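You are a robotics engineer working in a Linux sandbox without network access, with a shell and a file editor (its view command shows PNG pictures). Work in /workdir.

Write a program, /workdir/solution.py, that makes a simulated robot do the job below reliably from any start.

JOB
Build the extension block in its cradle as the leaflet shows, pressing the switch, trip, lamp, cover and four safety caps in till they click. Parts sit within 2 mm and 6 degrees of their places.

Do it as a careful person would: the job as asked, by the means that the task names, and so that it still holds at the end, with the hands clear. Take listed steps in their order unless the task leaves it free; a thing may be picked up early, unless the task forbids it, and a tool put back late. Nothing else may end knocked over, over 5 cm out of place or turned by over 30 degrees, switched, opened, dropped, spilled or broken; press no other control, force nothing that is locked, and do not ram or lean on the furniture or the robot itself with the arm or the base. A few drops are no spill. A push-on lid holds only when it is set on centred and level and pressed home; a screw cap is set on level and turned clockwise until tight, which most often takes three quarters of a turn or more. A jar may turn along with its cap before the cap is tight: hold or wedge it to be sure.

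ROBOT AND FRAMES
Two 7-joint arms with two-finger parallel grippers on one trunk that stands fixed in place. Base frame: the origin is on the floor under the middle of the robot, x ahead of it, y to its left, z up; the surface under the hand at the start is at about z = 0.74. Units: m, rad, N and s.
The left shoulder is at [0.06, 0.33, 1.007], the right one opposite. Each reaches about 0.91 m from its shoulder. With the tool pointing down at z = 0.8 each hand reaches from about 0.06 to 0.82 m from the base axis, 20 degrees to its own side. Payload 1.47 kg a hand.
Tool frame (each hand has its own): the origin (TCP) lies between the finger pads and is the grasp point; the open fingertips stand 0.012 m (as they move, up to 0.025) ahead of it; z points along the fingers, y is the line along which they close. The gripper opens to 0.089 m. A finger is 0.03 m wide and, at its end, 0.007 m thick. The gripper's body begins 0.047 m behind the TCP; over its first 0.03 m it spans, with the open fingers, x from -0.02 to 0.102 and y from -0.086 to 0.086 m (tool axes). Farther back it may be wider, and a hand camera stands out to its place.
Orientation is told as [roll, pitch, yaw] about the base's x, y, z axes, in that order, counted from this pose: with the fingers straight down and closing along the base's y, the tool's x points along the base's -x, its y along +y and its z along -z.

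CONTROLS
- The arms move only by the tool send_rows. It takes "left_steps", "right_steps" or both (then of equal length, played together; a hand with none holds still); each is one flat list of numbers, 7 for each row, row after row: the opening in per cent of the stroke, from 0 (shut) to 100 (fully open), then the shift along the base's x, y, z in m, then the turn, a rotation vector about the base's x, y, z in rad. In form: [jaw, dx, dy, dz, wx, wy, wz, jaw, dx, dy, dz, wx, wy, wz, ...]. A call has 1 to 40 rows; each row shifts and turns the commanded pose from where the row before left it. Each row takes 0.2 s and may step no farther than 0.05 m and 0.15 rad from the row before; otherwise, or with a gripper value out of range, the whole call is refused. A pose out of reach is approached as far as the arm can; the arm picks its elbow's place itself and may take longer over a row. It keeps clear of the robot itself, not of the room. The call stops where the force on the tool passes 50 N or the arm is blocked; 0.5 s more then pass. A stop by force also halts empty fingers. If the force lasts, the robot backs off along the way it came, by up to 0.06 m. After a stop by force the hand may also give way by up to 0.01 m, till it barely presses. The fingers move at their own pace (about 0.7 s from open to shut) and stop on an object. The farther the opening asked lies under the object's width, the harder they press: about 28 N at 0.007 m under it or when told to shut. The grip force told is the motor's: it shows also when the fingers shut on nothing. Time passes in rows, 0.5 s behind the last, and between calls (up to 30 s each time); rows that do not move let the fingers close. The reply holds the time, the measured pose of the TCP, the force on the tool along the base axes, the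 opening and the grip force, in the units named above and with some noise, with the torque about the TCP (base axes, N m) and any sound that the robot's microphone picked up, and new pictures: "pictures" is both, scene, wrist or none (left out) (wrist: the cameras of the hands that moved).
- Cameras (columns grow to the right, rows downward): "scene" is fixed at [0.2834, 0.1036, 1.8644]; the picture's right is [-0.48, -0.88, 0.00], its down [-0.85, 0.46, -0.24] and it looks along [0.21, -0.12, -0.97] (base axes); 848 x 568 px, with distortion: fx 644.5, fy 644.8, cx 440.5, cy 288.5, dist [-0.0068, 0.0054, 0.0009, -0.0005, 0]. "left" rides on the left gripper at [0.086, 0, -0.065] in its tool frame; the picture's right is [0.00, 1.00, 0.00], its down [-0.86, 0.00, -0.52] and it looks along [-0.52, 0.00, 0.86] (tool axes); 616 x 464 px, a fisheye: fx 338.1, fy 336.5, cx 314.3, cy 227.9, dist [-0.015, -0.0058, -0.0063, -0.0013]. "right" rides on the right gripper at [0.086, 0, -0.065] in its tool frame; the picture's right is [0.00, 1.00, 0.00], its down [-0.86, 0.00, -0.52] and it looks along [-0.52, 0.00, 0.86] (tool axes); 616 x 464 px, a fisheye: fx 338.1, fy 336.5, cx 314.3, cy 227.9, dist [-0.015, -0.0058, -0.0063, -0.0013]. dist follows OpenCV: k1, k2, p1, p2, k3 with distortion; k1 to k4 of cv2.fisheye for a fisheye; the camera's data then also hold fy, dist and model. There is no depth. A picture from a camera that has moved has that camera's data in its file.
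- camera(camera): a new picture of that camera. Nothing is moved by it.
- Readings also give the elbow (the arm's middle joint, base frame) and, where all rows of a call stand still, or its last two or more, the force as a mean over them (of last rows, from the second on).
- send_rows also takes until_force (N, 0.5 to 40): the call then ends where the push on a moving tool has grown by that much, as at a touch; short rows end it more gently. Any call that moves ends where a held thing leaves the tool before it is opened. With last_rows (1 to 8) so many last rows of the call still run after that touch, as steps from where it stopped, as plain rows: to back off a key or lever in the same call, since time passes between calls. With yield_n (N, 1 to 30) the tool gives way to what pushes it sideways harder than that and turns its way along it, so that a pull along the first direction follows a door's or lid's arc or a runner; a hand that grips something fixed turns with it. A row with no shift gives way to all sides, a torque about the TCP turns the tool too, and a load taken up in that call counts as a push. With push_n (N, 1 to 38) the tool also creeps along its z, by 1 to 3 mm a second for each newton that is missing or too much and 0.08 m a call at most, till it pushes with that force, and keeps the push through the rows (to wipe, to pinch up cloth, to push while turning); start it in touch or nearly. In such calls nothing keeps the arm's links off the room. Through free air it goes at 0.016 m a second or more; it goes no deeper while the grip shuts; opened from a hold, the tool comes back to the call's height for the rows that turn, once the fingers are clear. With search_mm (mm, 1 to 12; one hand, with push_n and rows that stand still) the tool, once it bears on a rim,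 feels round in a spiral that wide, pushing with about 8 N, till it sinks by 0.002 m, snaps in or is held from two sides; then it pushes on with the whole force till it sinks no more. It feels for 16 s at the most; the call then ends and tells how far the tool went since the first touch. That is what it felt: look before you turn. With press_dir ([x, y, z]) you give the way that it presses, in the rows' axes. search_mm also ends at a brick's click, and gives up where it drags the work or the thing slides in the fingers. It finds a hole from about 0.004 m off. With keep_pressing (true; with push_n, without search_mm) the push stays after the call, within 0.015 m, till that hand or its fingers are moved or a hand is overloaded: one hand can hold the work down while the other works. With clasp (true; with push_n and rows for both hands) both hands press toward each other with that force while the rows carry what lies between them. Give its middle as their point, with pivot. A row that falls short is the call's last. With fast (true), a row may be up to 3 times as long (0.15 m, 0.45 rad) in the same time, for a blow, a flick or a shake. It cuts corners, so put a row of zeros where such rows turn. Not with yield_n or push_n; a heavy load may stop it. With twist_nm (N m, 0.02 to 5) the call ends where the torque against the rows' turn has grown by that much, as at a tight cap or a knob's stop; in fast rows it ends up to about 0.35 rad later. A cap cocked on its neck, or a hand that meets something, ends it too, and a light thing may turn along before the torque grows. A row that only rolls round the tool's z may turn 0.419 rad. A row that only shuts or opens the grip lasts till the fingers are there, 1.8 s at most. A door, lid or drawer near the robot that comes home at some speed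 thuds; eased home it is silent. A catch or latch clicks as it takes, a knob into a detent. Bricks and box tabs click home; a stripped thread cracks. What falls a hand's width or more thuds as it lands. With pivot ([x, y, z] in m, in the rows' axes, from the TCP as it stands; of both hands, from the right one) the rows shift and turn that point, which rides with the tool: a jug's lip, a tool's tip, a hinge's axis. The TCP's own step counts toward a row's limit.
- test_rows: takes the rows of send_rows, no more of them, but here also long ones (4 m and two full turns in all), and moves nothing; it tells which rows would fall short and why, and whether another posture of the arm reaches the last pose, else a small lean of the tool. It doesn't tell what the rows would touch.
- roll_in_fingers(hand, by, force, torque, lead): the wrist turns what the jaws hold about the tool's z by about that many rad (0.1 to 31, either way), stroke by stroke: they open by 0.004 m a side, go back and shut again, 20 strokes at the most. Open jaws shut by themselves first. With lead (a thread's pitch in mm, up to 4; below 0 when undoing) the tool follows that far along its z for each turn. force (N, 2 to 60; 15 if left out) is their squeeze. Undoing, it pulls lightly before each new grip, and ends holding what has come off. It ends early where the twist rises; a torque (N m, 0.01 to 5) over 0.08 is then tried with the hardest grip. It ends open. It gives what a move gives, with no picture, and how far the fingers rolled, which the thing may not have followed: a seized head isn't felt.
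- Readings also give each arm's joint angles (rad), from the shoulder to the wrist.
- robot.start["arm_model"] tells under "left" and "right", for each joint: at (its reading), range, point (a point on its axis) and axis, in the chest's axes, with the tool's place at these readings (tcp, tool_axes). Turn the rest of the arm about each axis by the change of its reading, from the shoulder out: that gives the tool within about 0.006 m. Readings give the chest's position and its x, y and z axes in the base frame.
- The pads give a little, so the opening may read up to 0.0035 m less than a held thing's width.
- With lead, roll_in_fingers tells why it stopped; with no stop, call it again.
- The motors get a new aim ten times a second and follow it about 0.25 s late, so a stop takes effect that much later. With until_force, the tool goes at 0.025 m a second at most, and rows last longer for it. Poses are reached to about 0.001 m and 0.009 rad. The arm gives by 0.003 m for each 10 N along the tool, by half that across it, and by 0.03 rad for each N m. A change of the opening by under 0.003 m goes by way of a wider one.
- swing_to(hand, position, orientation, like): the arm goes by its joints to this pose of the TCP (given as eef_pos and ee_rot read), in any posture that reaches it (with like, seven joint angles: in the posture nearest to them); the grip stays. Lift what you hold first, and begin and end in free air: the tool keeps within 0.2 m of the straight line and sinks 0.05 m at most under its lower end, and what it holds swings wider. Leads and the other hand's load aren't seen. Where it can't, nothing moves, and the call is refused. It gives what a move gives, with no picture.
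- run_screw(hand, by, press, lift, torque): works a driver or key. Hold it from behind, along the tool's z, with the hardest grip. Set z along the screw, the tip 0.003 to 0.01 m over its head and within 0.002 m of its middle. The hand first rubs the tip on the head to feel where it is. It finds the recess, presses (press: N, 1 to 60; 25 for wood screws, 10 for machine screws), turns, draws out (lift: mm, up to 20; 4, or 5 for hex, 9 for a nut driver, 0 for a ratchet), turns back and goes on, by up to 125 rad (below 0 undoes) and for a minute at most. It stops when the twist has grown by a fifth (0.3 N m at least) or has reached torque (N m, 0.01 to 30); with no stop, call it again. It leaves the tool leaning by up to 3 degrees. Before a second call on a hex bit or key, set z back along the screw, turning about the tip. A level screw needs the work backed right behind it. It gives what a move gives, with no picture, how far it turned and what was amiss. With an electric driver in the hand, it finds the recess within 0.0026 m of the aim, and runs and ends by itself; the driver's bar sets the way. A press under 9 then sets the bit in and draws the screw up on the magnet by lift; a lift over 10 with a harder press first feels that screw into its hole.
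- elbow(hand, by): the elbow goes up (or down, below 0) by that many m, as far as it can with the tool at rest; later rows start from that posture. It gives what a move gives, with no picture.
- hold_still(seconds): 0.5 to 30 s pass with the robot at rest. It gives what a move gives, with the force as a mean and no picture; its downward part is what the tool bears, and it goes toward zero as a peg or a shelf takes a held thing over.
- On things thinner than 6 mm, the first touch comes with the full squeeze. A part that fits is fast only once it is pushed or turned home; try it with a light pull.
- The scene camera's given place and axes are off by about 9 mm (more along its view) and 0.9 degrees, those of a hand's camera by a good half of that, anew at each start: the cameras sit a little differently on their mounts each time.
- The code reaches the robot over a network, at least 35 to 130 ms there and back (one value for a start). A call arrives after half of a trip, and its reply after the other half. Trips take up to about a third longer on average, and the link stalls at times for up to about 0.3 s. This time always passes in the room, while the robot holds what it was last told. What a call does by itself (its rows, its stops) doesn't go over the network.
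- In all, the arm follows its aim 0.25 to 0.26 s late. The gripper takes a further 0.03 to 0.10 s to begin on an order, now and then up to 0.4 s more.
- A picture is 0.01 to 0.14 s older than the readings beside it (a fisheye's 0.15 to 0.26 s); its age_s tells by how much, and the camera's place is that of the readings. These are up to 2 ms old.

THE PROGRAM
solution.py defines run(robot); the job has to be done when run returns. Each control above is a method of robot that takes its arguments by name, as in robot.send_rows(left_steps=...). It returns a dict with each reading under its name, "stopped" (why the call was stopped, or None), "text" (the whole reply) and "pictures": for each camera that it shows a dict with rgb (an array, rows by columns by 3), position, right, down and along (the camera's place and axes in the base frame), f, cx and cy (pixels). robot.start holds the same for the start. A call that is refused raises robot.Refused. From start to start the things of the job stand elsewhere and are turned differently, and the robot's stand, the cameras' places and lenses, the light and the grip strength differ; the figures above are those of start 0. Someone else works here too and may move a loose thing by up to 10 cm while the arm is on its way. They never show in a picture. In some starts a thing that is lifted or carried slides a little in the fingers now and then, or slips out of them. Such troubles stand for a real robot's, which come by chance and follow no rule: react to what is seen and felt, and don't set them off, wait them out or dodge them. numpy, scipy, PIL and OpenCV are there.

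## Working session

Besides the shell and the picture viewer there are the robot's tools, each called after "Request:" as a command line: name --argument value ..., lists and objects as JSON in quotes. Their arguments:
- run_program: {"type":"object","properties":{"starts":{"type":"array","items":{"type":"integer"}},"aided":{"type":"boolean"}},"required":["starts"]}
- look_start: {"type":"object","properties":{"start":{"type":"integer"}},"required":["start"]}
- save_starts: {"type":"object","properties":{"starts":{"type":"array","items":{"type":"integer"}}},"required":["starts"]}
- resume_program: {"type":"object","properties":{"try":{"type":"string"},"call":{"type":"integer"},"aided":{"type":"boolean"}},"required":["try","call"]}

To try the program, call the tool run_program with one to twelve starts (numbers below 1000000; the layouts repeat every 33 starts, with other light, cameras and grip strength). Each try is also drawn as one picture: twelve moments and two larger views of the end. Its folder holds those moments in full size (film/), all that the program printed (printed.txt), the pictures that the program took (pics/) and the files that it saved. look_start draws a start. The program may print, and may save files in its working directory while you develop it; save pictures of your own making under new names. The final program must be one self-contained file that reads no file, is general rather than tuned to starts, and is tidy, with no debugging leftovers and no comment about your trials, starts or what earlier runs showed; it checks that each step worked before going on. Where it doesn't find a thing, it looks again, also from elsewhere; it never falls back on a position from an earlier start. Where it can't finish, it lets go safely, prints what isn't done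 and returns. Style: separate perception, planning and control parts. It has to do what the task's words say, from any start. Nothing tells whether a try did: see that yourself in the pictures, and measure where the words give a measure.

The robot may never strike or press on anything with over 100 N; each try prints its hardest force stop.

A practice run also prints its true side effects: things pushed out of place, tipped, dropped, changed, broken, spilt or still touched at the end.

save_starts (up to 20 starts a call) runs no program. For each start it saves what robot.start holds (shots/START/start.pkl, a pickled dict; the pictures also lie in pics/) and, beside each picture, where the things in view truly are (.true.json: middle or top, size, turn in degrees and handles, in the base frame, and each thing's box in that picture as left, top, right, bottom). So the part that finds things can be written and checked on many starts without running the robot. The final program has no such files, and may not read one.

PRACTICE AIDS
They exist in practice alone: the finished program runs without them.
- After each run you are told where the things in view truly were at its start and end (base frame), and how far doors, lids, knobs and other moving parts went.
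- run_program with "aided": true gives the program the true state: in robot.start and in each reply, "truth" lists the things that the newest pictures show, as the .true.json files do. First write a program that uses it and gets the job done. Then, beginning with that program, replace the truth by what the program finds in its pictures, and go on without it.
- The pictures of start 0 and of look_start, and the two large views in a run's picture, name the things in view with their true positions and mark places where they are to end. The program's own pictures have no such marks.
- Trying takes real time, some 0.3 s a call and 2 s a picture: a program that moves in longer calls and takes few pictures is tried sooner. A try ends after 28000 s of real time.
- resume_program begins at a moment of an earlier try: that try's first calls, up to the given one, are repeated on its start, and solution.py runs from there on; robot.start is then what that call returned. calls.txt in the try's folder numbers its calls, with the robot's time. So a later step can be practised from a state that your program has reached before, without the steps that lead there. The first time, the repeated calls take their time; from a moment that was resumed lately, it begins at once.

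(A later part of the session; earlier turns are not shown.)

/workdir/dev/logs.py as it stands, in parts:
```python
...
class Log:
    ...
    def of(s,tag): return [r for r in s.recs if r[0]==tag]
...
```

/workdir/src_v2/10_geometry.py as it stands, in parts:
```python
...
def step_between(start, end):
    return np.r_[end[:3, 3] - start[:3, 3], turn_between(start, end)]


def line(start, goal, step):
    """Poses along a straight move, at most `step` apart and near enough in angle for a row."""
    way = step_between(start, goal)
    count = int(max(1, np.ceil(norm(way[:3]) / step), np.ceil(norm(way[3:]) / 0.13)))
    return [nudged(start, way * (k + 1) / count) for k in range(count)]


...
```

```bash
cd /workdir && cat src/45_search.py src/40_fit.py dev/trace.py
```

```text
# ======================================================================================
# Perception: finding things
# ======================================================================================

WORK_AREA = ((0.26, -0.62), (0.97, 0.62))


def ground_level(shell, points):
    """The height of the board or the table under points."""
    if shell is None:
        return np.full(points.shape[:-1], BOARD_TOP)
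    return np.where(BOARD_SLAB.covers(apply(inverse(shell), points)), shell[2, 3], TABLE_TOP)


class Finder:
    """Searches a few sights for the things that lie on the bench."""

    CELL = 0.003

    def __init__(self, sights, shell):
        self.sights, self.shell = sights, shell
        self.random = np.random.default_rng(0)

    def blank(self, bodies):
        for sight in self.sights:
            sight.blank(bodies)

    def consensus(self, area, colours, height):
        """A grid of points that high over the ground, and the share of the sights that see these colours there."""
        points = np.mgrid[area[0][0]:area[1][0]:self.CELL, area[0][1]:area[1][1]:self.CELL, 0:1][..., 0].transpose(1, 2, 0)
        points = points.astype(np.float32)
        points[..., 2] = ground_level(self.shell, points) + height
        sums, weights = np.zeros((2, *points.shape[:2]))
        for sight in self.sights:
            evidence, open_to_view = sight.at(points, np.array(colours)[:, None, None])
            weight = open_to_view * (0.25 / norm(points - sight.view.eye)) ** 4
            sums += weight * evidence.max(axis=0).clip(0)
            weights += weight
        return points, sums / (weights + 0.03)

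    def _seeds(self, kind, area, count):
        """Places where the colours of a kind stand out."""
        points, values = self.consensus(area, [c for c in kind.shape.colours if c != HOLE], 0.007)
        spacing = int(max(0.009, 0.12 * kind.shape.size.max()) / self.CELL)
        blur = 0.28 * np.median(kind.shape.size) / self.CELL
        values = cv2.GaussianBlur(values, (0, 0), blur) - cv2.GaussianBlur(values, (0, 0), 4 * blur)
        peaks = (values == cv2.dilate(values, np.ones((2 * spacing + 1,) * 2))) & (values > 0.04)
        return points[peaks][np.argsort(-values[peaks])][:count]

    def climb(self, kind, poses, scales, level, tries=24, stride=1):
        """Improves each pose by random steps of shrinking size, along the ground or in every way."""
        shape = kind.shape
        arms = np.sqrt(shape.size @ shape.size - shape.size ** 2) / 2
        spread = np.r_[0.002 + 0.08 * shape.size, 0.005 / arms]
        for scale in scales:
            steps = self.random.normal(size=(len(poses), tries, 6)) * spread * scale
            steps *= self.random.random(steps.shape) < 0.6
            steps[:, 0] = 0
            steps = steps.reshape(len(poses), -1, 3) @ np.swapaxes(poses[:, :3, :3], 1, 2)
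            steps = steps.reshape(-1, 6) * ((1, 1, 0, 0, 0, 1) if level else 1)
            trials = np.repeat(poses, tries, axis=0)
            centres = apply_all(trials, shape.middle[None])[:, 0]
            trials[:, :3, :3] = Rotation.from_rotvec(steps[:, 3:]).as_matrix() @ trials[:, :3, :3]
            trials[:, :3, 3] = centres + steps[:, :3] - trials[:, :3, :3] @ shape.middle
            net = coverage(self.sights, kind, trials, stride)[0].reshape(len(poses), tries)
            poses = trials.reshape(len(poses), tries, 4, 4)[np.arange(len(poses)), net.argmax(axis=1)]
        return poses, net.max(axis=1)

    def _guesses(self, kind, seeds, sectors):
        """For each seed and way of lying, the best turn within each of some sectors."""
        count = sectors * math.ceil(np.clip(kind.shape.size.max() / 0.003, 12, 48) / sectors)
        poses = np.array([shifted(turned_copies(rest, count), (*seed[:2], ground_level(self.shell, seed)))
                          for seed in seeds for rest in kind.rests]).reshape(-1, count // sectors, 4, 4)
        net = coverage(self.sights, kind, poses.reshape(-1, 4, 4), stride=3)[0].reshape(poses.shape[:2])
        return poses[np.arange(len(poses)), net.argmax(axis=1)]

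    def spot(self, kind, area, count):
        """Rough poses of a kind at the likeliest few places of an area."""
        seeds = self._seeds(kind, area, 60)
        if len(seeds) == 0:
            return []
        poses = self._guesses(kind, seeds, 2).reshape(len(seeds), -1, 4, 4)
        for scales, level, places, each in (((1.5, 1), True, 30, 4), ((2, 1.5, 1, 0.7), True, 16, 2), ((1, 0.7, 0.5), False, 16, 1)):
            moved, net = self.climb(kind, poses.reshape(-1, 4, 4), scales, level, stride=3)
            net = net.reshape(poses.shape[:2])
            kept = np.argsort(-net.max(axis=1))[:places, None]
            kept = kept, np.argsort(-net[kept[:, 0]], axis=1)[:, :each]
            poses, net = moved.reshape(poses.shape)[kept], net[kept]
        found = []
        for pose in poses[net > 0]:
            if not any(kind.overlaps(other, pose) for other in found):
                found.append(pose)
        return found[:count]

    def _showing(self, kind, pose):
        return [sight for sight in self.sights if coverage([sight], kind, pose[None])[1][0] > 20] or self.sights

    def fit(self, kind, pose, reaches=COARSE_TO_FINE[1:]):
        """The sighting nearest to a rough pose."""
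        sights = self._showing(kind, pose)
        return Sighting(sights, kind, refine(sights, kind.shape, pose, FREE, reaches))

    def settle(self, free):
        """A sighting made to lie level on the ground, unless the part clearly leans on something."""
        kind, sights = free.kind, self._showing(free.kind, free.pose)
        level = shifted(kind.nearest_rest(free.pose), (*free.centre[:2], ground_level(self.shell, free.centre)))
        if kind.slender:
            leaning = about(kind.centre(level), shortest_turn(level[:3, 0], free.pose[:3, 0])) @ level
            leaning = shifted(leaning, free.centre - kind.centre(level))
            free = Sighting(sights, kind, refine(sights, kind.shape, leaning, turned_spring(UNROLLED, leaning), (4, *FINE)))
        level = Sighting(sights, kind, refine(sights, kind.shape, level, LEVEL, FINE))
        apart = norm(apply(level.pose, kind.shape.corners) - apply(free.pose, kind.shape.corners)).max()
        if level.merit > free.merit * (0.9 if apart < 0.003 else 0.98):
            return level
        free.pose = shifted(free.pose, Z * max(0, TABLE_TOP - apply(free.pose, kind.shape.corners)[:, 2].min()))
        return free

    def _fit_best(self, kind, poses, count):
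        """Sightings from those poses that have enough colour for them and differ in attitude."""
        net, rivals = coverage(self.sights, kind, np.array(poses))[0], []
        for k in np.argsort(-net):
            if net[k] >= net.max() - 0.4 * abs(net.max()) and all(kind.offset(poses[k], r)[1] > 0.25 for r in rivals):
                rivals.append(poses[k])
        return [self.fit(kind, rival) for rival in rivals[:count]]

    def examine(self, kind, pose):
        """Tries every way of lying at the place of a rough pose; gives the best sighting."""
        level = self._guesses(kind, [kind.centre(pose)], 4)
        level = self.climb(kind, level, (1.5, 1, 0.7, 0.5, 0.4, 0.3), level=True, stride=2)[0]
        loose = self.climb(kind, np.array([pose, *level]), (1, 1, 0.7, 0.7, 0.5, 0.4, 0.3, 0.2), level=False, stride=2)[0]
        return self.confirm(max(self._fit_best(kind, [pose, *level, *loose], 8), key=Sighting.rank))

    def identify(self, part, radius):
        """The best sighting of a part at or near the place where it was last, or None."""
        kind, place = part.kind, part.centre[:2]
        others = [pose for pose in self.spot(kind, (place - radius, place + radius), 2) if kind.offset(pose, part.pose)[0] > 0.006]
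        sightings = [self.examine(kind, pose) for pose in (part.pose, *others)]
        sightings = [s for s in sightings if s.trust > 1 and norm(s.centre[:2] - place) < 1.5 * radius]
        return max(sightings, key=Sighting.rank, default=None)

    def confirm(self, sighting):
        """The best of a sighting and those attitudes that look much like it."""
        others = self._fit_best(sighting.kind, [sighting.pose @ flip for flip in sighting.kind.lookalikes], 8)
        return self.settle(max(sighting, *others, key=Sighting.rank))

    def take_stock(self, wanted, area=WORK_AREA):
        """Sightings of the kinds in a list, big ones first; what is found hides what is behind it."""
        wanted, found = list(wanted), []
        for least_skin in (0.02, 0.003, 0, 0):
            kinds = [kind for kind in KINDS if kind in wanted and kind.shape.skin_areas.sum() > least_skin]
            rivals = [self.fit(kind, pose) for kind in kinds for pose in self.spot(kind, area, wanted.count(kind) + 3)]
            for rival in sorted(rivals, key=lambda sighting: -sighting.quality):
                if rival.kind in wanted and rival.trust > 0.6 \
                        and coverage(self.sights, rival.kind, rival.pose[None])[1][0] > 0.5 * rival.seen:
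                    sighting = self.examine(rival.kind, rival.pose)
                    if sighting.trust > 1:
                        wanted.remove(sighting.kind)
                        found.append(sighting)
                        self.blank([sighting.body])
        return found

    def find_held(self, kind, pose, tool):
        """A part in the fingers, which may have slid between the pads. It lies in their shade, so edges alone count."""
        spring = turned_spring(IN_HAND, tool)
        slides = [(0, 0, 0), *(np.vstack([np.eye(3), -np.eye(3)]) * (0.005, 0.005, 0.25))]
        starts = [tool @ pose_of(turn(Y * angle), (x, 0, z)) @ inverse(tool) @ pose for x, z, angle in slides]
        unmoved, *slid = [Sighting(self.sights, kind, refine(self.sights, kind.shape, start, spring, reaches))
                          for start, reaches in [(pose, FINE), *((start, COARSE_TO_FINE) for start in starts)]]
        best = max(slid, key=lambda sighting: sighting.edges)
        return best if best.edges > 1.2 * unmoved.edges else unmoved

    def _hide_behind(self, bodies):
        for sight in self.sights:
            sight.blockers = bodies

    def find_seated(self, kind, pose, surroundings):
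        """A part at or near its seat, where other things hide some of it."""
        self._hide_behind(surroundings)
        return Sighting(self.sights, kind, refine(self.sights, kind.shape, pose, NEAR_SEAT, FINE))

    def follow(self, shape, pose, surroundings):
        """A big level thing that may have shifted: its pose, how many of its edge points were found, and their share."""
        def fitted(start):
            fit = refine(self.sights, shape, start, PLANAR, FINE)
            found = np.concatenate([matched_edges(sight, shape, fit, 2).found(1.0) for sight in self.sights])
            return fit, found.sum(), found.sum() / (len(found) + 1)

        self._hide_behind(surroundings)
        fits = [fitted(pose)]
        if fits[0][2] < 0.62:
            rough = refine(self.sights, shape, pose, PLANAR, (20, 12, 8, 4))
            fits += [fitted(shifted(rough, 0.0013 * way)) for way in (0, X, -X, Y, -Y)]
        return max(fits, key=lambda fit: fit[1])

    def clutter(self):
        """Points on top of whatever else lies about, such as cords and plugs."""
        points, taken = [], True
        for height in (0.004, 0.014):
            grid, share = self.consensus(WORK_AREA, [NOT_GROUND], height)
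            taken = taken & (cv2.morphologyEx(share, cv2.MORPH_OPEN, np.ones((2, 2))) > 0.6)
            points.append(grid[taken] + height * Z)
        return np.vstack(points)

    def find_shell(self):
        """The shell lies on the board; which end is which is left open."""
        return self.find_upright(SHELL_KIND, pose_of(position=BOARD_TOP * Z), np.arange(0.36, 0.76, 0.02),
                                 np.arange(-0.36, 0.37, 0.04), np.arange(20) * np.pi / 20)

    def find_upright(self, kind, frame, x, y, yaws):
        """The best level pose of a big thing, from a grid of places and turns in a frame."""
        poses = np.array([frame @ pose_of(rotation, (*place, 0)) for rotation in map(turn, np.outer(yaws, Z))
                          for place in itertools.product(x, y)])
        poses = poses[np.argsort(-coverage(self.sights, kind, poses)[0])[:8]]
        poses, net = self.climb(kind, poses, (1, 1, 0.7, 0.5, 0.4, 0.3), level=True)
        return poses[np.argmax(net)]

    def find_leaflet(self):
        """The leaflet stands behind the board and faces it."""
        pose = self.find_upright(LEAFLET_KIND, shifted(self.shell, Z * (TABLE_TOP - BOARD_TOP)),
                                 np.arange(-0.3, 0.3, 0.03), np.arange(0.19, 0.36, 0.01), np.arange(-0.2, 0.21, 0.05))
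        return refine(self.sights, LEAFLET, pose, LEVEL, (25, 15, 9, 6, 4))


# ======================================================================================
# Perception: exact poses
# ======================================================================================

FREE = stiffness_of(0.01, 0.3)
LEVEL = stiffness_of((0.02, 0.02, 1e-4), (1e-3, 1e-3, 0.5))
PLANAR = stiffness_of((0.02, 0.02, 1e-6), (1e-5, 1e-5, 0.1))
UNROLLED = stiffness_of(0.01, (0.01, 0.3, 0.3))
IN_HAND = stiffness_of((0.002, 0.0006, 0.002), (0.02, 0.06, 0.02))
NEAR_SEAT = stiffness_of(0.0015, 0.06)
COARSE_TO_FINE = (9, 6, 4, 2.5, 2, 1.5)
FINE = (3, 2, 1.5, 1.5)
EDGE_SHARE = 0.15
SIGHT_RANGE = 0.42


def matched_edges(sight, shape, pose, reach, outline=False):
    """A shape's edges in one sight, matched by colour from afar or by contrast from near."""
    outline = outline or reach > 3
    edges = Edges(sight.view, shape, pose, sight.blockers, outline)
    edges.keep(sight.at(apply(pose, shape.edge_points[edges.index]), MAT)[1])
    edges.locate(pose)
    if outline:
        edges.match_outline(sight.likeness(shape), reach)
    else:
        edges.match_contrast(reach)
    return edges


def refine(sights, shape, pose, stiffness, reaches=COARSE_TO_FINE):
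    """Fits a pose to the edges in the sights; a spring ties it to where it began."""
    centred = pose_of(position=shape.middle)
    start = pose = pose @ centred
    for reach in reaches:
        matches = [matched_edges(sight, shape, pose @ inverse(centred), reach) for sight in sights]
        pose = nudged(pose, robust_solve(
            np.vstack([edges.slopes(pose[:3, 3]) for edges in matches]), np.concatenate([e.misses for e in matches]),
            EDGE_SHARE * np.concatenate([e.weights for e in matches]), max(0.5, reach / 4), stiffness, step_between(pose, start)))
    return pose @ inverse(centred)


def coverage(sights, kind, poses, stride=1):
    """For each pose: the pixels that speak for it less those against, and all its pixels in view."""
    points, colours, areas = kind.aspects
    points, colours, inside = points[:, ::stride], colours[:, ::stride], kind.INSIDE // stride
    poses = poses.astype(np.float32)
    net, seen = np.zeros((2, len(poses)))
    centres = apply_all(poses, kind.shape.middle[None])[:, 0]
    for sight in sights:
        view = sight.view
        ways = view.eye - centres
        near = np.flatnonzero((-ways @ view.camera[:3, 2] > 0.6 * norm(ways) - kind.shape.radius)
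                              & (norm(ways) < SIGHT_RANGE + kind.shape.radius))
        aspect = np.argmax((ways[near, None] @ poses[near, :3, :3])[:, 0] @ kind.DIRECTIONS.T, axis=1)
        evidence, open_to_view = sight.at(apply_all(poses[near], points[aspect]), colours[aspect])
        pixels = areas[aspect] * (view.lens.focal[0] / norm(ways[near])) ** 2
        net[near] += pixels * (evidence[:, :inside].mean(axis=1) - evidence[:, inside:].clip(0).mean(axis=1))
        seen[near] += pixels * open_to_view[:, :inside].mean(axis=1)
    return net, seen


class Sighting(Part):
    """A pose of a part, with how well the sights bear it out."""

    def __init__(self, sights, kind, pose):
        super().__init__(kind, pose)
        (net,), (self.seen,) = coverage(sights, kind, pose[None])
        self.fill = net / max(self.seen, 1)
        outline, self.rim = self._support([matched_edges(s, kind.shape, pose, 3, outline=True) for s in sights], 2.5)
        creases, self.sharp = self._support([matched_edges(s, kind.shape, pose, 2) for s in sights], 1.0)
        self.edges = 8 * outline + 12 * creases
        self.merit = net + self.edges

    def _support(self, matches, tolerance):
        """The length in pixels of the edges that were found in place, and their share."""
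        lengths = np.concatenate([self.kind.shape.pitch * norm(edges.rates) for edges in matches])
        found = lengths @ np.concatenate([edges.found(tolerance) for edges in matches])
        return found, found / (lengths.sum() + 10)

    def rank(self):
        return self.merit

    @property
    def quality(self):
        return self.rim * self.sharp * np.clip(self.fill / 0.45, 0, 1) * self.seen / (self.seen + 400)

    @property
    def traced(self):
        """From 0 to 2: how much of its outline and creases shows, which holds in the shade too."""
        return self.rim + self.sharp

    @property
    def trust(self):
        """Above 1 for a thing that is really there."""
        return min(self.fill / 0.15, self.rim / 0.45, self.sharp / 0.4)


def calibrate(views, shell):
    """Fits a hand camera's mount, and the shell's pose, to views of the shell and the fingers."""
    mount, start = NOMINAL_MOUNT, shell
    sights = [Evidence(view) for view in views]
    wobbles = np.zeros((len(views), 6))
    springs = [stiffness_of(0.01, 0.015), stiffness_of((0.05, 0.05, 3e-4), (1e-4, 1e-4, 0.1))]
    springs = np.diag(np.concatenate([np.diag(s) for s in springs + [stiffness_of(3e-4, 0.002)] * len(views)]))
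    for reach in (30, 20, 12, 8, 4, 2.5, 2, 1.5, 1.5):
        slopes, matches = [], []
        for k, sight in enumerate(sights):
            view = sight.view
            view.set_mount(mount)
            to_tool = np.kron(np.eye(2), view.tool[:3, :3])
            for _, pose in view.fingers() if reach < 3 else ():
                matches.append(Edges(view, FINGER, pose))
                matches[-1].locate(pose)
                matches[-1].match_contrast(reach)
                slopes.append(np.pad(-matches[-1].slopes(view.eye) @ to_tool, ((0, 0), (0, len(springs) - 6))))
            view.set_mount(inverse(view.tool) @ nudged(view.camera, wobbles[k]))
            matches.append(matched_edges(sight, SHELL, shell, reach))
            by_camera = -matches[-1].slopes(view.eye)
            slopes.append(np.hstack([by_camera @ to_tool, matches[-1].slopes(shell[:3, 3]),
                                     np.kron(np.eye(len(views))[k], by_camera)]))
        misses, weights = np.concatenate([e.misses for e in matches]), np.concatenate([e.weights for e in matches])
        pull = np.r_[step_between(mount, NOMINAL_MOUNT), step_between(shell, start), -wobbles.ravel()]
        step = robust_solve(np.vstack(slopes), misses, 0.1 * weights, max(0.5, reach / 4), springs, pull)
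        mount, shell = nudged(mount, step[:6]), nudged(shell, step[6:12])
        wobbles += step[12:].reshape(-1, 6)
    return mount, shell, np.mean(np.abs(misses[weights > 0.5]) < 0.7)




# ---- development hooks
import pickle as _pk, time as _tm, traceback as _tb, zlib as _zl
np.set_printoptions(precision=1, suppress=True, linewidth=200)
_LOG = open('trace.txt', 'w', buffering=1); _PIC = open('log.pks', 'wb'); _S = {'n': 0, 'pic': 0, 'tag': ''}
_KEY = {'contact rail':'rail','terminal block':'terminal','cord entry':'entry','switch':'switch','trip':'trip','lamp':'lamp','outlet insert':'insert','cover':'cover','safety cap':'cap'}
def _say(*a): print('%4d %5.0f' % (_S['n'], _S.get('clock', 0)), *a, file=_LOG)
def _dump(*a): _pk.dump(a, _PIC); _PIC.flush()
def _true(kind, pose):
    c = kind.centre(pose); ts = [t for t in _S.get('truth') or [] if _KEY[kind.name] in t['name']]
    if not ts: return ''
    t = min(ts, key=lambda t: norm(c - t['centre']))
    return 'err%s tilt %.0f/%d' % ((c - t['centre']) * 1000, np.degrees(np.arccos(np.clip(pose[2, 2], -1, 1))), t['tilt'])
def _q(s): return 'f%.2f r%.2f s%.2f' % (s.fill, s.rim, s.sharp)
def _v(a): return '[' + ' '.join('%.1f' % x for x in a) + ']'
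def _wrap(cls, name, after=None, before=None):
    old = getattr(cls, name)
    def new(self, *a, **k):
        if before: before(self, *a, **k)
        r = old(self, *a, **k)
        if after: after(r, self, *a, **k)
        return r
    setattr(cls, name, new)
def _called(r, self, control, **k):
    _S['n'] += 1; _S['clock'] = r['clock']
    if r.get('truth'): _S['truth'] = r['truth']
    if r.get('heard'): _say('   heard', r['heard'])
    if r['stopped'] and 'until_force' in k and 'changed by as much' not in r['stopped'] and 'touch' not in r['stopped']: _say('   ?', r['stopped'][:110])
    if r['stopped'] and 'until_force' not in k or 'out of reach' in r['text'] or control != 'send_rows':
        _say('   !!', control, r['stopped'], [l for l in r['text'].split('\n') if not l.startswith(('left_', 'right_', 'clock', 'chest', 'truth'))][:4])
_wrap(Link, 'call', _called)
def _looked(v, hand):
    _S['pic'] += 1; v.number = _S['pic']; p = dict(hand.link.readings['pictures'][hand.side]); p['rgb'] = cv2.imencode('.png', v.rgb)[1]
    _dump('view', v.number, _S['n'], hand.index, p, v.tool, v.opening, hand.mount, hand.link.readings.get('truth'))
_wrap(Hand, 'look', _looked)
def _state(b): return dict(shell=b.shell, leaflet=b.leaflet, loose=[(p.kind.name, p.pose) for p in b.loose], seated=[(k.name, s) for k, s in b.seated], clutter=b.clutter)
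def _surveyed(r, sc):
    _say('survey', len(sc.bench.loose), 'missing', [k.name for k in sc.bench.missing()], 'shell', sc.bench.shell[:3, 3] * 1000, 'clutter', len(sc.bench.clutter), 'cpu %.0f' % _tm.process_time())
    _dump('survey', _state(sc.bench), [h.mount for h in sc.hands])
_wrap(Scout, 'survey', _surveyed)
_wrap(Scout, '_calibrate', lambda r, sc, hand, shell: _say('cal', hand.side, r[:3, 3] * 1000, 'from', shell[:3, 3] * 1000))
_wrap(Scout, 'search', lambda r, sc, kind: _say('  found', kind.name, [(p.centre * 1000) for p in sc.bench.loose if p.kind is kind]), lambda sc, kind: _say('  search', kind.name))
def _nums(f): return [s.view.number for s in f.sights]
def _ident(r, f, part, radius):
    _say('  seen', _nums(f), *((_v(r.centre * 1000), _true(part.kind, r.pose), _q(r)) if r else [None])); _dump('identify', _nums(f), part.kind.name, part.pose, r and r.pose, _state(_S['job'].bench))
_wrap(Finder, 'identify', _ident)
_wrap(Job, 'advance', None, lambda j, kind, seat: (_S.update(job=j), _say('==', kind.name, seat[:2, 3] * 1000, 'cpu %.0f' % _tm.process_time())))
def _desc(s):
    g = inverse(s.pose) @ s.tool
    return '%s t%.0f c%s tip%s' % ('LR'[s.hand], np.degrees(np.arccos(np.clip(-s.tool[2, 2], -1, 1))), 'xyz'[np.argmax(abs(g[:3, 1]))], (apply(g, Z * fingertip_lead(s.width)) * 1000).round().astype(int).tolist())
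def _planned(p, pl, part, *a, **k):
    _say('  plan', p and '%.1f %s %s-> %s %s' % (p.cost, _desc(p.pick), 'HANDOVER ' if p.handover else '', _desc(p.place), 'SEAT' if p.seats else 'mat%s' % (p.place.pose[:2, 3] * 1000)))
_wrap(Planner, 'plan', _planned); _wrap(Planner, 'clearing', _planned)
_wrap(Scout, 'recheck', lambda r, sc, part, hand, f: _say('  recheck', (part.centre - apply(inverse(r), part.centre)) * 1000, _true(part.kind, part.pose)))
_wrap(Fitter, '_seize', lambda r, ft, hand, kind, st, tool: _say('  seized w%.1f/%.1f' % (hand.opening * 1000, st.width * 1000), 'miss', apply(inverse(hand.pose), tool[:3, 3]) * 1000))
def _held(r, f, kind, pose, tool):
    d = step_between(*[inverse(tool) @ p @ pose_of(position=kind.shape.middle) for p in (pose, r.pose)])
    _say('  held', _nums(f), d[:3] * 1000, np.degrees(d[3:]), _q(r), _true(kind, r.pose), 'prior', _true(kind, pose)); _dump('held', _nums(f), kind.name, pose, tool, r.pose, _state(_S['job'].bench))
_wrap(Finder, 'find_held', _held)
def _force(h): return np.array(h.link.readings[h.side + '_wrist_force'])
_wrap(Fitter, '_sink', lambda r, ft, hand, tool, force, step: _say('  sink', force, 'left %.1f' % (r * 1000), (hand.pose[:2, 3] - tool[:2, 3]) * 1000))
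_wrap(Fitter, '_insert', lambda r, ft, hand, tool, probes: _say('  pushed', r, (hand.pose[:3, 3] - tool[:3, 3]) * 1000, 'F', _force(hand)))
def _seated(r, f, kind, pose, sur):
    d, a = kind.offset(r.pose, pose)
    _say('  seat', _nums(f), (r.centre - kind.centre(pose)) * 1000, '%.1f deg' % np.degrees(a), _q(r), 'true', _true(kind, pose)); _dump('seat', _nums(f), kind.name, pose, r.pose, _state(_S['job'].bench))
_wrap(Finder, 'find_seated', _seated)
_wrap(Fitter, 'press', lambda r, ft, k, s: _say('  pressed', k.name, r))
_wrap(Finder, 'follow', lambda r, f, shape, pose, sur: _say('  block', _nums(f), (r[0][:2, 3] - pose[:2, 3]) * 1000, 'yaw %.1f n %.0f share %.2f' % (turn_between(pose, r[0])[2] * 1000, r[1], r[2])))
_wrap(Scout, 'audit', lambda r, sc: _say('  audit', [k.name for k, _ in r]))
def _followed(r, h, poses, **k):
    d = step_between(h.aim, h.pose); _dump('call', _S['n'], h.index, h.aim, h.pose, _force(h), h.opening, h.jaw, len(poses), k, h.link.readings['stopped'], h.link.readings['text'] if not r else None, h.joints)
_wrap(Hand, 'follow', _followed)
_wrap(Mover, '_unwind', lambda r, m, h: _say('  unwound', h.side, h.joints), lambda m, h: _say('  unwind', h.side, h.joints))
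_old_init = Setback.__init__
def _init(self, *a): _old_init(self, *a); _say('  SETBACK', *a)
Setback.__init__ = _init
_run = run
def run(robot):
    try: _run(robot)
    except Exception: _say(_tb.format_exc()); raise
    finally: _say('END cpu %.0f' % _tm.process_time(), 'rss', __import__('resource').getrusage(0).ru_maxrss // 1024)
```

```bash
cd /workdir && grep -n -B6 -A2 "did not get hold" runs/020_start31/trace.txt | grep -v "block \[\|heard\|seat \[" | cut -c1-150 | head -90; echo ======; grep -n -B5 -A1 "did not get hold" runs/020_start28/trace.txt | grep -v "block \[\|heard\|seat \[" | cut -c1-150
```

```text
32-  90   287   plan 12.8 L t1 cz tip[-20, 2, 7] HANDOVER -> R t0 cy tip[20, 0, 10] SEAT
33-  92   304   SETBACK the contact rail does not lie as it seemed to
34-  92   304 == contact rail [38.   9.5] cpu 138
35-  96   318   seen [34, 35] [578.8 15.8 754.9] err[-0.2 -0.2 -1.1] tilt 80/36 f0.38 r0.54 s0.50
36-  96   318   plan 12.8 L t1 cz tip[-20, 2, 7] HANDOVER -> R t0 cy tip[20, 0, 10] SEAT
37-  98   333   recheck [-0.  -0.1 -0.1] err[-0.2 -0.3 -1.2] tilt 80/36
38: 102   340   SETBACK the fingers did not get hold of the contact rail
39- 102   340 == contact rail [38.   9.5] cpu 152
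40- 106   349   seen [37, 38] [578.8 15.5 756.4] err[-0.2 -0.5  0.4] tilt 0/0 f0.50 r0.71 s0.76
--
135- 252   728 == outlet insert [-22.   0.] cpu 247
136- 257   743   seen [73, 74] [621.0 382.6 763.4] err[ 0.   0.6 -0.6] tilt 0/0 f0.93 r0.89 s0.72
137- 257   743   plan 1.1 L t0 cy tip[0, 0, 16] -> L t0 cy tip[0, 0, 16] SEAT
138- 259   759   recheck [-0.  -0.1  0. ] err[-0.   0.5 -0.6] tilt 0/0
139: 261   764   SETBACK the fingers did not get hold of the outlet insert
140- 261   764 == outlet insert [-22.   0.] cpu 257
141- 265   776   seen [76, 77] [620.9 382.5 763.4] err[-0.1  0.5 -0.6] tilt 0/0 f0.92 r0.91 s0.74
--
258- 452  1276 == safety cap [18.  0.] cpu 358
259- 459  1300   seen [117, 118] [721.1 -93.3 752.5] err[ 0.1  0.7 -0.5] tilt 0/0 f0.76 r0.61 s0.43
260- 459  1300   plan 1.7 R t0 cx tip[0, 0, 15] -> R t0 cx tip[0, 0, 15] SEAT
261- 462  1308   recheck [-0.2 -0.3  0. ] err[-0.1  0.4 -0.5] tilt 0/0
262: 464  1313   SETBACK the fingers did not get hold of the safety cap
263- 464  1313 == safety cap [18.  0.] cpu 365
264- 468  1328   seen [120, 121] [721.2 -93.0 752.5] err[ 0.2  1.  -0.5] tilt 0/0 f0.86 r0.87 s0.51
265- 468  1328   plan 1.7 R t0 cx tip[0, 0, 15] -> R t0 cx tip[0, 0, 15] SEAT
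266- 470  1338   recheck [0. 0. 0.] err[ 0.2  1.  -0.5] tilt 0/0
267: 472  1343   SETBACK the fingers did not get hold of the safety cap
268- 472  1343 == safety cap [18.  0.] cpu 372
269- 477  1351   seen [123, 124] [721.1 -93.2 752.5] err[ 0.1  0.8 -0.5] tilt 0/0 f0.77 r0.88 s0.51
270- 477  1351   plan 2.3 R t0 cy tip[0, 0, 15] -> R t0 cy tip[0, 0, 15] SEAT
271- 480  1360   recheck [-0.  0. -0.] err[ 0.   0.8 -0.5] tilt 0/0
272: 482  1366   SETBACK the fingers did not get hold of the safety cap
273- 482  1366 == safety cap [18.  0.] cpu 378
274- 488  1381   seen [126, 127] [721.2 -93.8 752.5] err[ 0.2  0.2 -0.5] tilt 0/0 f0.70 r0.89 s0.51
275- 488  1381   plan 2.2 R t0 cy tip[0, 0, 15] -> R t0 cy tip[0, 0, 15] SEAT
276- 491  1391   recheck [0. 0. 0.] err[ 0.2  0.2 -0.5] tilt 0/0
277: 493  1396   SETBACK the fingers did not get hold of the safety cap
278- 493  1396 == safety cap [18.  0.] cpu 385
279- 499  1408   seen [129, 130] [721.0 -93.9 752.5] err[ 0.   0.1 -0.5] tilt 0/0 f0.69 r0.89 s0.47
280- 499  1408   plan 3.7 R t0 cx tip[0, 0, 15] -> R t0 cx tip[0, 0, 15] SEAT
281- 501  1417   recheck [-0.1  0.2  0. ] err[-0.1  0.3 -0.5] tilt 0/0
282: 503  1422   SETBACK the fingers did not get hold of the safety cap
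283- 503  1422 == safety cap [18.  0.] cpu 392
284- 507  1434   seen [132, 133] [720.9 -93.4 752.5] err[-0.1  0.6 -0.5] tilt 0/0 f0.86 r0.91 s0.45
285- 507  1434   plan 3.7 R t0 cx tip[0, 0, 15] -> R t0 cx tip[0, 0, 15] SEAT
286- 509  1447   recheck [-0.  -0.1 -0. ] err[-0.1  0.5 -0.5] tilt 0/0
287: 511  1452   SETBACK the fingers did not get hold of the safety cap
288- 511  1452 == safety cap [18.  0.] cpu 399
289- 515  1467   seen [135, 136] [720.9 -93.4 752.5] err[-0.1  0.6 -0.5] tilt 0/0 f0.85 r0.91 s0.45
--
315- 555  1568 == safety cap [98.  0.] cpu 418
316- 560  1581   seen [145, 146] [578.8 -248.2 761.9] err[-0.2  0.8 -0.1] tilt 0/0 f0.86 r0.76 s0.42
317- 560  1581   plan 1.1 R t0 cx tip[0, 0, 15] -> R t0 cx tip[0, 0, 15] SEAT
318- 562  1589   recheck [ 0.1  0.1 -0. ] err[-0.1  0.9 -0.1] tilt 0/0
319: 564  1595   SETBACK the fingers did not get hold of the safety cap
320- 564  1595 == safety cap [98.  0.] cpu 425
321- 568  1604   seen [148, 149] [578.3 -248.2 761.9] err[-0.7 -0.2 -0.1] tilt 0/0 f0.87 r0.80 s0.52
322- 568  1604   plan 1.6 R t0 cy tip[0, 0, 15] -> R t0 cy tip[0, 0, 15] SEAT
323- 570  1611   recheck [0.5 0.7 0. ] err[-0.2  0.5 -0.1] tilt 0/0
324: 572  1617   SETBACK the fingers did not get hold of the safety cap
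325- 572  1617 == safety cap [98.  0.] cpu 432
326- 576  1626   seen [151, 152] [579.2 -247.7 761.9] err[ 0.2  0.3 -0.1] tilt 0/0 f0.84 r0.86 s0.50
327- 576  1626   plan 1.6 R t0 cy tip[0, 0, 15] -> R t0 cy tip[0, 0, 15] SEAT
328- 578  1637   recheck [ 0.  -0.3 -0. ] err[ 0.2 -0.  -0.2] tilt 0/0
329: 580  1642   SETBACK the fingers did not get hold of the safety cap
330- 580  1642 == safety cap [98.  0.] cpu 439
331- 584  1650   seen [154, 155] [579.0 -248.4 761.9] err[-0.  -0.4 -0.1] tilt 0/0 f0.72 r0.87 s0.58
======
36- 104   301   seen [31, 32] [556.0 340.1 756.2] err[-0.   0.1  0.2] tilt 0/0 f0.68 r0.81 s0.70
37- 104   301   plan 5.6 L t15 cy tip[-5, 0, 12] -> L t15 cy tip[-5, 0, 12] SEAT
38- 107   311   recheck [0.  0.1 0. ] err[0.  0.1 0.2] tilt 0/0
39: 109   315   SETBACK the fingers did not get hold of the terminal block
--
193- 360   986   pressed cover False
194- 360   986 == safety cap [-22.   0.] cpu 253
195- 365  1003   seen [92, 93] [432.7 13.1 752.5] err[-0.3  0.1 -0.5] tilt 0/0 f0.85 r0.93 s0.60
196- 365  1003   plan 1.1 L t0 cx tip[0, 0, 15] -> L t0 cx tip[0, 0, 15] SEAT
197- 367  1014   recheck [ 0.1 -0.3  0. ] err[-0.2 -0.2 -0.5] tilt 0/0
198: 369  1020   SETBACK the fingers did not get hold of the safety cap
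199- 369  1020 == safety cap [-22.   0.] cpu 265
200- 373  1027   seen [95, 96] [432.8 12.9 752.5] err[-0.2 -0.1 -0.5] tilt 0/0 f0.85 r0.91 s0.60
201- 373  1027   plan 1.1 L t0 cx tip[0, 0, 15] -> L t0 cx tip[0, 0, 15] SEAT
202- 376  1044   recheck [ 0.1  0.2 -0. ] err[-0.2  0.1 -0.5] tilt 0/0
203: 378  1049   SETBACK the fingers did not get hold of the safety cap
204- 378  1049 == safety cap [-22.   0.] cpu 274
```

```bash
cd /workdir && cat dev/r2.py dev/a8.py dev/logs.py dev/p5.py dev/p6.py dev/ed.py build.py; cat shots/0/pics/*scene.true.json | head -c 2500
```

```text
exec(open('/workdir/dev/logs.py').read())
np.set_printoptions(precision=1, suppress=True, linewidth=200)
run=sys.argv[1]; L=Log(run)
for rng in sys.argv[2:]:
  a,b=map(int,rng.split('-'))
  for r in L.of('call'):
    if a<=r[1]<=b and r[8]:
        _,n,h,aim,pose,F,op,jaw,rows,k,stop,text=r[:12]
        tips=[apply(pose@p,FINGER.corners)[:,2].min()*1000-740 for p in finger_poses(op)]
        print(n,'LR'[h],rows,pose[:3,3]*1000,'off',step_between(aim,pose)[:3]*1000,'F',F,'w%.1f'%(op*1000),'tips',np.array(tips),(stop or '')[:50])
exec(open('/workdir/dev/logs.py').read())
L=Log(sys.argv[1]); ims=[L.view(int(n)).rgb[::-1,::-1,::-1] for n in sys.argv[2:]]
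cv2.imwrite('v/a8.png',np.hstack(ims))
exec(open('/workdir/dev/core.py').read())
def records(run):
    out=[]
    with open(f'/workdir/runs/{run}/log.pks','rb') as f:
        while True:
            try: out.append(pickle.load(f))
            except EOFError: break
            except pickle.UnpicklingError: break
    return out
class Log:
    def __init__(s,run):
        s.recs=records(run); s.views={r[1]:r for r in s.recs if r[0]=='view'}
    def view(s,n):
        _,num,call,hand,p,tool,opening,mount,truth=s.views[n]
        p=dict(p); p['rgb']=cv2.imdecode(p['rgb'],1); v=View(p,tool,opening,mount); v.truth=truth; v.call=call; v.hand=hand; v.number=n; return v
    def of(s,tag): return [r for r in s.recs if r[0]==tag]
KIND={k.name:k for k in KINDS}
def bench_of(st):
    b=Bench(); b.shell=st['shell']; b.leaflet=st['leaflet']; b.clutter=st['clutter']
    b.loose=[Part(KIND[n],p) for n,p in st['loose']]; b.seated=[(KIND[n],next(x for x in KIND[n].seats if np.allclose(x,s))) for n,s in st['seated']]; return b
exec(open('/workdir/dev/logs.py').read())
np.set_printoptions(precision=1, suppress=True, linewidth=200)
run=sys.argv[1]; L=Log(run); st=pickle.load(open('shots/%s/start.pkl'%run.split('start')[1],'rb')); arms=[Arm(st,s) for s in ('left','right')]
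rec=[r for r in L.of('identify') if r[1][0]==int(sys.argv[2])][0]
b=bench_of(rec[5]); kind=KIND[rec[2]]; part=min((p for p in b.loose if p.kind is kind),key=lambda p:norm(p.centre-kind.centre(rec[4]))); part.pose=rec[4]
print('leaflet',b.leaflet[:3,3]*1000,np.degrees(np.arctan2(b.leaflet[1,0],b.leaflet[0,0])),'rail in leaflet frame',apply(inverse(b.leaflet)@part.pose,np.array([[-.078,0,.007],[.078,0,.007]]))*1000,'in shell',apply(inverse(b.shell)@part.pose,np.array([[-.078,0,.007],[.078,0,.007]]))*1000, part.pose[2,:3]*57)
rel=b.relief(but=[part]); pl=Planner(b,arms); S=pl._source(part,rel); g=S.grasps
print(len(S.poses))
tilt=np.degrees(np.arccos(-S.tools[:,2,2])); k=np.flatnonzero((tilt<20)&(np.abs(S.tools[:,2,1])<0.03))
w=g.widths[S.grasp_of[k]]; op=w+LEAST_SPARE; leads=fingertip_lead(op)
f=rel._depths(S.tools[k],jaw_clouds(FINGER_BULK.cloud,op,leads),rel.tight)[0]; kn,=rel._depths(S.tools[k],jaw_clouds(KNUCKLE.cloud,op,leads),rel.wide); pa,=rel._depths(S.tools[k],PALM.cloud,rel.wide)
strain=np.min([a.strain(S.tools[k]) for a in arms],axis=0); tips=apply_all(g.poses[S.grasp_of[k]],(leads[:,None]*Z)[:,None])[:,0]
for i in np.argsort(np.maximum(np.maximum(f,kn),pa))[:25]: print('t%.0f'%tilt[k[i]],tips[i]*1000,'w%.1f weak %.1f'%(w[i]*1000,g.weakness[S.grasp_of[k[i]]]),'finger %.1f knuckle %.1f palm %.1f strain %.1f'%(f[i]*1000,kn[i]*1000,pa[i]*1000,strain[i]))
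exec(open('/workdir/dev/logs.py').read()); exec(open('/workdir/dev/p1.py').read().split('if __name__')[0].split('\n',1)[1])
run=sys.argv[1]; L=Log(run); st=pickle.load(open('shots/%s/start.pkl'%run.split('start')[1],'rb')); arms=[Arm(st,s) for s in ('left','right')]
for first in sys.argv[2:]:
    rec=[r for r in L.of('identify') if r[1][0]==int(first)][0]
    b=bench_of(rec[5]); kind=KIND[rec[2]]; part=min((p for p in b.loose if p.kind is kind),key=lambda p:norm(p.centre-kind.centre(rec[4]))); part.pose=rec[4]
    seat=next(s for s in kind.seats if not any(s is t for _,t in b.seated)); t=time.time(); p=Planner(b,arms).plan(part,seat)
    print(first,pdesc(p,kind),'%.0fs'%(time.time()-t), p and 'low %.1f lean %.0f'%(apply(p.pick.tool,hand_cloud(p.pick.width))[:,2].min()*1000-740,p.pick.tool[2,1]*57))
def sub(f,a,b,n=1):
    import glob
    f=glob.glob('/workdir/src/%s*'%f)[0] if f[:2].isdigit() else f
    s=open(f).read(); assert a in s,(f,a); open(f,'w').write(s.replace(a,b,n))
def between(f,a,b,new):
    import glob
    f=glob.glob('/workdir/src/%s*'%f)[0] if f[:2].isdigit() else f
    s=open(f).read(); i=s.index(a); j=s.index(b,i) if b else len(s); open(f,'w').write(s[:i]+new+s[j:])
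import glob,sys
files=sorted(glob.glob('/workdir/src/*.py'))+['/workdir/'+a for a in sys.argv[1:]]
open('/workdir/solution.py','w').write(''.join(open(f).read() for f in files).rstrip()+'\n')
{"time_s": 0.0, "things": [{"name": "brass contact rail", "centre": [0.403, 0.041, 0.752], "size": [0.156, 0.006, 0.015], "yaw": -179.0, "tilt": 4, "foot_top_z": [0.74, 0.765], "box": [414, 331, 458, 412]}, {"name": "brass contact rail", "centre": [0.726, -0.108, 0.743], "size": [0.156, 0.006, 0.015], "yaw": 79.0, "tilt": 80, "foot_top_z": [0.739, 0.747], "box": [385, 170, 466, 198]}, {"name": "white terminal block", "centre": [0.742, 0.224, 0.747], "size": [0.014, 0.024, 0.015], "yaw": 157.0, "tilt": 0, "foot_top_z": [0.74, 0.755], "box": [252, 249, 267, 259]}, {"name": "grey cord entry", "centre": [0.648, 0.195, 0.758], "size": [0.009, 0.022, 0.018], "yaw": 50.0, "tilt": 0, "foot_top_z": [0.749, 0.767], "box": [290, 282, 299, 297]}, {"name": "grey outlet insert", "centre": [0.697, 0.292, 0.764], "size": [0.034, 0.045, 0.029], "yaw": -159.0, "tilt": 0, "foot_top_z": [0.749, 0.778], "box": [215, 273, 248, 305]}, {"name": "grey outlet insert", "centre": [0.622, 0.078, 0.764], "size": [0.034, 0.045, 0.029], "yaw": -13.0, "tilt": 0, "foot_top_z": [0.749, 0.778], "box": [344, 258, 374, 283]}, {"name": "grey outlet insert", "centre": [0.342, 0.13, 0.755], "size": [0.034, 0.045, 0.029], "yaw": -55.0, "tilt": 0, "foot_top_z": [0.74, 0.769], "box": [389, 412, 422, 443]}, {"name": "grey outlet insert", "centre": [0.445, -0.022, 0.755], "size": [0.034, 0.045, 0.029], "yaw": -33.0, "tilt": 0, "foot_top_z": [0.74, 0.769], "box": [442, 321, 470, 343]}, {"name": "red rocker switch", "centre": [0.677, 0.041, 0.765], "size": [0.02, 0.03, 0.033], "yaw": -99.0, "tilt": 0, "foot_top_z": [0.749, 0.782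], "box": [356, 226, 373, 247]}, {"name": "black overload trip", "centre": [0.646, 0.142, 0.765], "size": [0.016, 0.018, 0.033], "yaw": 120.0, "tilt": 0, "foot_top_z": [0.749, 0.782], "box": [314, 268, 329, 284]}, {"name": "green pilot lamp", "centre": [0.467, 0.397, 0.756], "size": [0.01, 0.01, 0.032], "yaw": 166.0, "tilt": 0, "foot_top_z": [0.74, 0.772]}, {"name": "white block cover", "centre": [0.672, -0.333, 0.757], "size": [0.264, 0.058, 0.016], "yaw": 96.0, "tilt": 0, "foot_top_z": [0.749, 0.765], "box": [478, 140, 535, 202]}, {"name": "orange safety cap", "centre": [0.6, -0.048, 0.762], "size": [0.029, 0.029, 0.026], "yaw": 45.0, "tilt": 0, "foot_top_z": [0.749, 0.775], "box": [420, 242, 436, 259]}, {"name": "orange safety cap", "centre": [0.443, -0.419, 0.753], "size": [0.029, 0.029, 0.026], "yaw": -31.0, "tilt": 0, "foot_top_z": [0.74, 0.766], "box": [639, 227, 655, 243]
```

```bash
cd /workdir && python dev/r2.py 020_start31 259-261 462-464 470-472 480-482 562-564; python dev/r2.py 020_start28 107-109 367-369; sed -n 260,300p runs/020_start31/calls.txt | head -5 | cut -c1-250
```

```text
259 L 2 [621.3 384.3 822.1] off [ 0.3  1.7 -1.6] F [-0.6  1.2 -0.3] w56.7 tips [60.6 60.7] 
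260 L 9 [620.5 384.8 786.9] off [-0.5  2.3 -1.9] F [ 0.3 -0.4  0.2] w56.7 tips [25.4 25.5] 
261 L 4 [621.4 384.5 822.2] off [ 0.4  2.  -1.6] F [-0.6 -1.  -0.5] w56.7 tips [60.7 60.8] 
462 R 2 [719.7 -97.6 816.6] off [-1.4 -4.3  1.8] F [ 0.4 -0.2 -1.2] w19.1 tips [51.7 51.6] 
463 R 8 [719.  -97.1 779.2] off [-1.9 -3.5 -0.6] F [0.9 0.6 0.1] w19.1 tips [14.3 14.3] 
464 R 4 [719.8 -96.9 815.7] off [-1.1 -3.3  0.9] F [0.4 0.8 0. ] w19.1 tips [50.8 50.8] 
470 R 2 [721.4 -96.9 816.9] off [ 0.2 -3.9  2.1] F [-0.8  0.8 -0.3] w18.5 tips [52.  51.9] 
471 R 9 [719.8 -95.9 780.1] off [-1.4 -2.9  0.3] F [-0.3  0.3  0.5] w18.5 tips [15.2 15.1] 
472 R 4 [720.3 -96.4 814.1] off [-0.9 -3.4 -0.7] F [ 0.3 -0.4 -0.2] w18.5 tips [49.2 49.1] 
480 R 2 [718.1 -96.8 815.8] off [-3.  -3.6  0.8] F [0.3 0.3 0. ] w35.2 tips [51.5 51.6] 
481 R 9 [718.3 -96.1 779.6] off [-2.7 -2.9 -0.4] F [-0.1 -0.2 -0.6] w35.2 tips [15.3 15.4] 
482 R 4 [719.6 -95.8 815.6] off [-1.4 -2.6  0.6] F [0.4 1.3 0.4] w35.2 tips [51.3 51.4] 
562 R 2 [ 578.4 -251.2  823.4] off [-0.4 -3.  -0.8] F [ 0.  -0.9  0.4] w19.1 tips [58.4 58.4] 
563 R 10 [ 578.3 -250.8  787.7] off [-0.6 -2.7 -1.5] F [ 0.1  0.1 -0.1] w19.1 tips [22.8 22.8] 
564 R 4 [ 578.6 -250.6  823.2] off [-0.3 -2.5 -1. ] F [-0.1  0.3  0.2] w19.1 tips [58.2 58.3] 
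107 L 2 [559.5 327.1 818.3] off [-0.2 -2.8 -1.3] F [ 0.1 -0.5  0.6] w35.6 tips [51.2 51.1] 
108 L 8 [556.7 335.1 785.6] off [ 0.1 -3.4 -0.2] F [-0.5  0.2 -0.5] w35.6 tips [18.5 18.4] 
109 L 4 [559.4 327.6 820. ] off [-0.3 -2.4  0.4] F [ 0.1  0.9 -0.7] w35.6 tips [52.9 52.8] 
367 L 2 [433.2   9.7 814.9] off [ 0.5 -3.4  0.1] F [-0.9 -0.1 -0.4] w18.4 tips [50.  49.9] 
368 L 9 [434.    9.6 779.9] off [ 1.2 -3.2  0.1] F [1.  0.  0.1] w18.4 tips [15.  14.9] 
369 L 4 [432.2   8.2 814.1] off [-0.6 -4.6 -0.7] F [ 0.9 -1.2 -0.8] w18.4 tips [49.2 49.1] 
260 572.7 s test_rows
261 580.1 s send_rows
262 580.6 s test_rows
263 584.4 s send_rows
264 585.4 s send_rows
```

```bash
cd /workdir && cat > dev/r3.py <<'E'
exec(open('/workdir/dev/logs.py').read())
import matplotlib; matplotlib.use('Agg'); import matplotlib.pyplot as plt
runs=sys.argv[1:]; fig,ax=plt.subplots(len(runs),2,figsize=(18,3.2*len(runs)),squeeze=False)
for i,run in enumerate(runs):
    L=Log(run)
    for h in range(2):
        R=[r for r in L.of('call') if r[2]==h]
        n=np.array([r[1] for r in R]); d=np.array([step_between(r[3],r[4])[:3]*1000 for r in R])
        for k,c in enumerate('rgb'): ax[i,h].plot(n,d[:,k],c+'.-',lw=0.4)
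        for r in R:
            if r[10]: ax[i,h].axvline(r[1],color='k' if 'line' in r[10] else 'm',lw=0.4)
        ax[i,h].set_ylim(-6,6); ax[i,h].grid(); ax[i,h].set_title(run+' '+'LR'[h])
plt.tight_layout(); plt.savefig('v/r3.png',dpi=80)
E
python dev/r3.py 020_start31 020_start28 020_start18
```

```text
Traceback (most recent call last):
  File "/workdir/dev/r3.py", line 2, in <module>
    import matplotlib; matplotlib.use('Agg'); import matplotlib.pyplot as plt
    ^^^^^^^^^^^^^^^^^
ModuleNotFoundError: No module named 'matplotlib'
```

```bash
cd /workdir && cat > dev/r3.py <<'E'
exec(open('/workdir/dev/logs.py').read())
runs=sys.argv[1:]; W,H=900,240; im=np.full((H*len(runs),2*W,3),255,np.uint8)
for i,run in enumerate(runs):
    L=Log(run); N=max(r[1] for r in L.of('call'))
    for h in range(2):
        sub=im[i*H:(i+1)*H,h*W:(h+1)*W]
        R=[r for r in L.of('call') if r[2]==h]
        for y in range(-5,6): cv2.line(sub,(0,H//2-y*20),(W-10,H//2-y*20),(120,120,120) if y==0 else (225,225,225))
        for n in range(0,N,50): cv2.putText(sub,str(n),(n*(W-20)//N,H-4),0,0.35,(0,0,0))
        for r in R:
            x=r[1]*(W-20)//N
            if r[10]: cv2.line(sub,(x,0),(x,H-15),(170,170,170) if 'line' in r[10] else (255,0,255))
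            d=step_between(r[3],r[4])[:3]*1000
            for k,c in enumerate([(0,0,255),(0,160,0),(255,0,0)]): cv2.circle(sub,(x,int(H//2-d[k]*20)),2,c,-1)
        cv2.putText(sub,run+' '+'LR'[h],(5,15),0,0.5,(0,0,0))
cv2.imwrite('v/r3.png',im)
E
python dev/r3.py 020_start31 020_start28 020_start18
```

```text
(no output)
```

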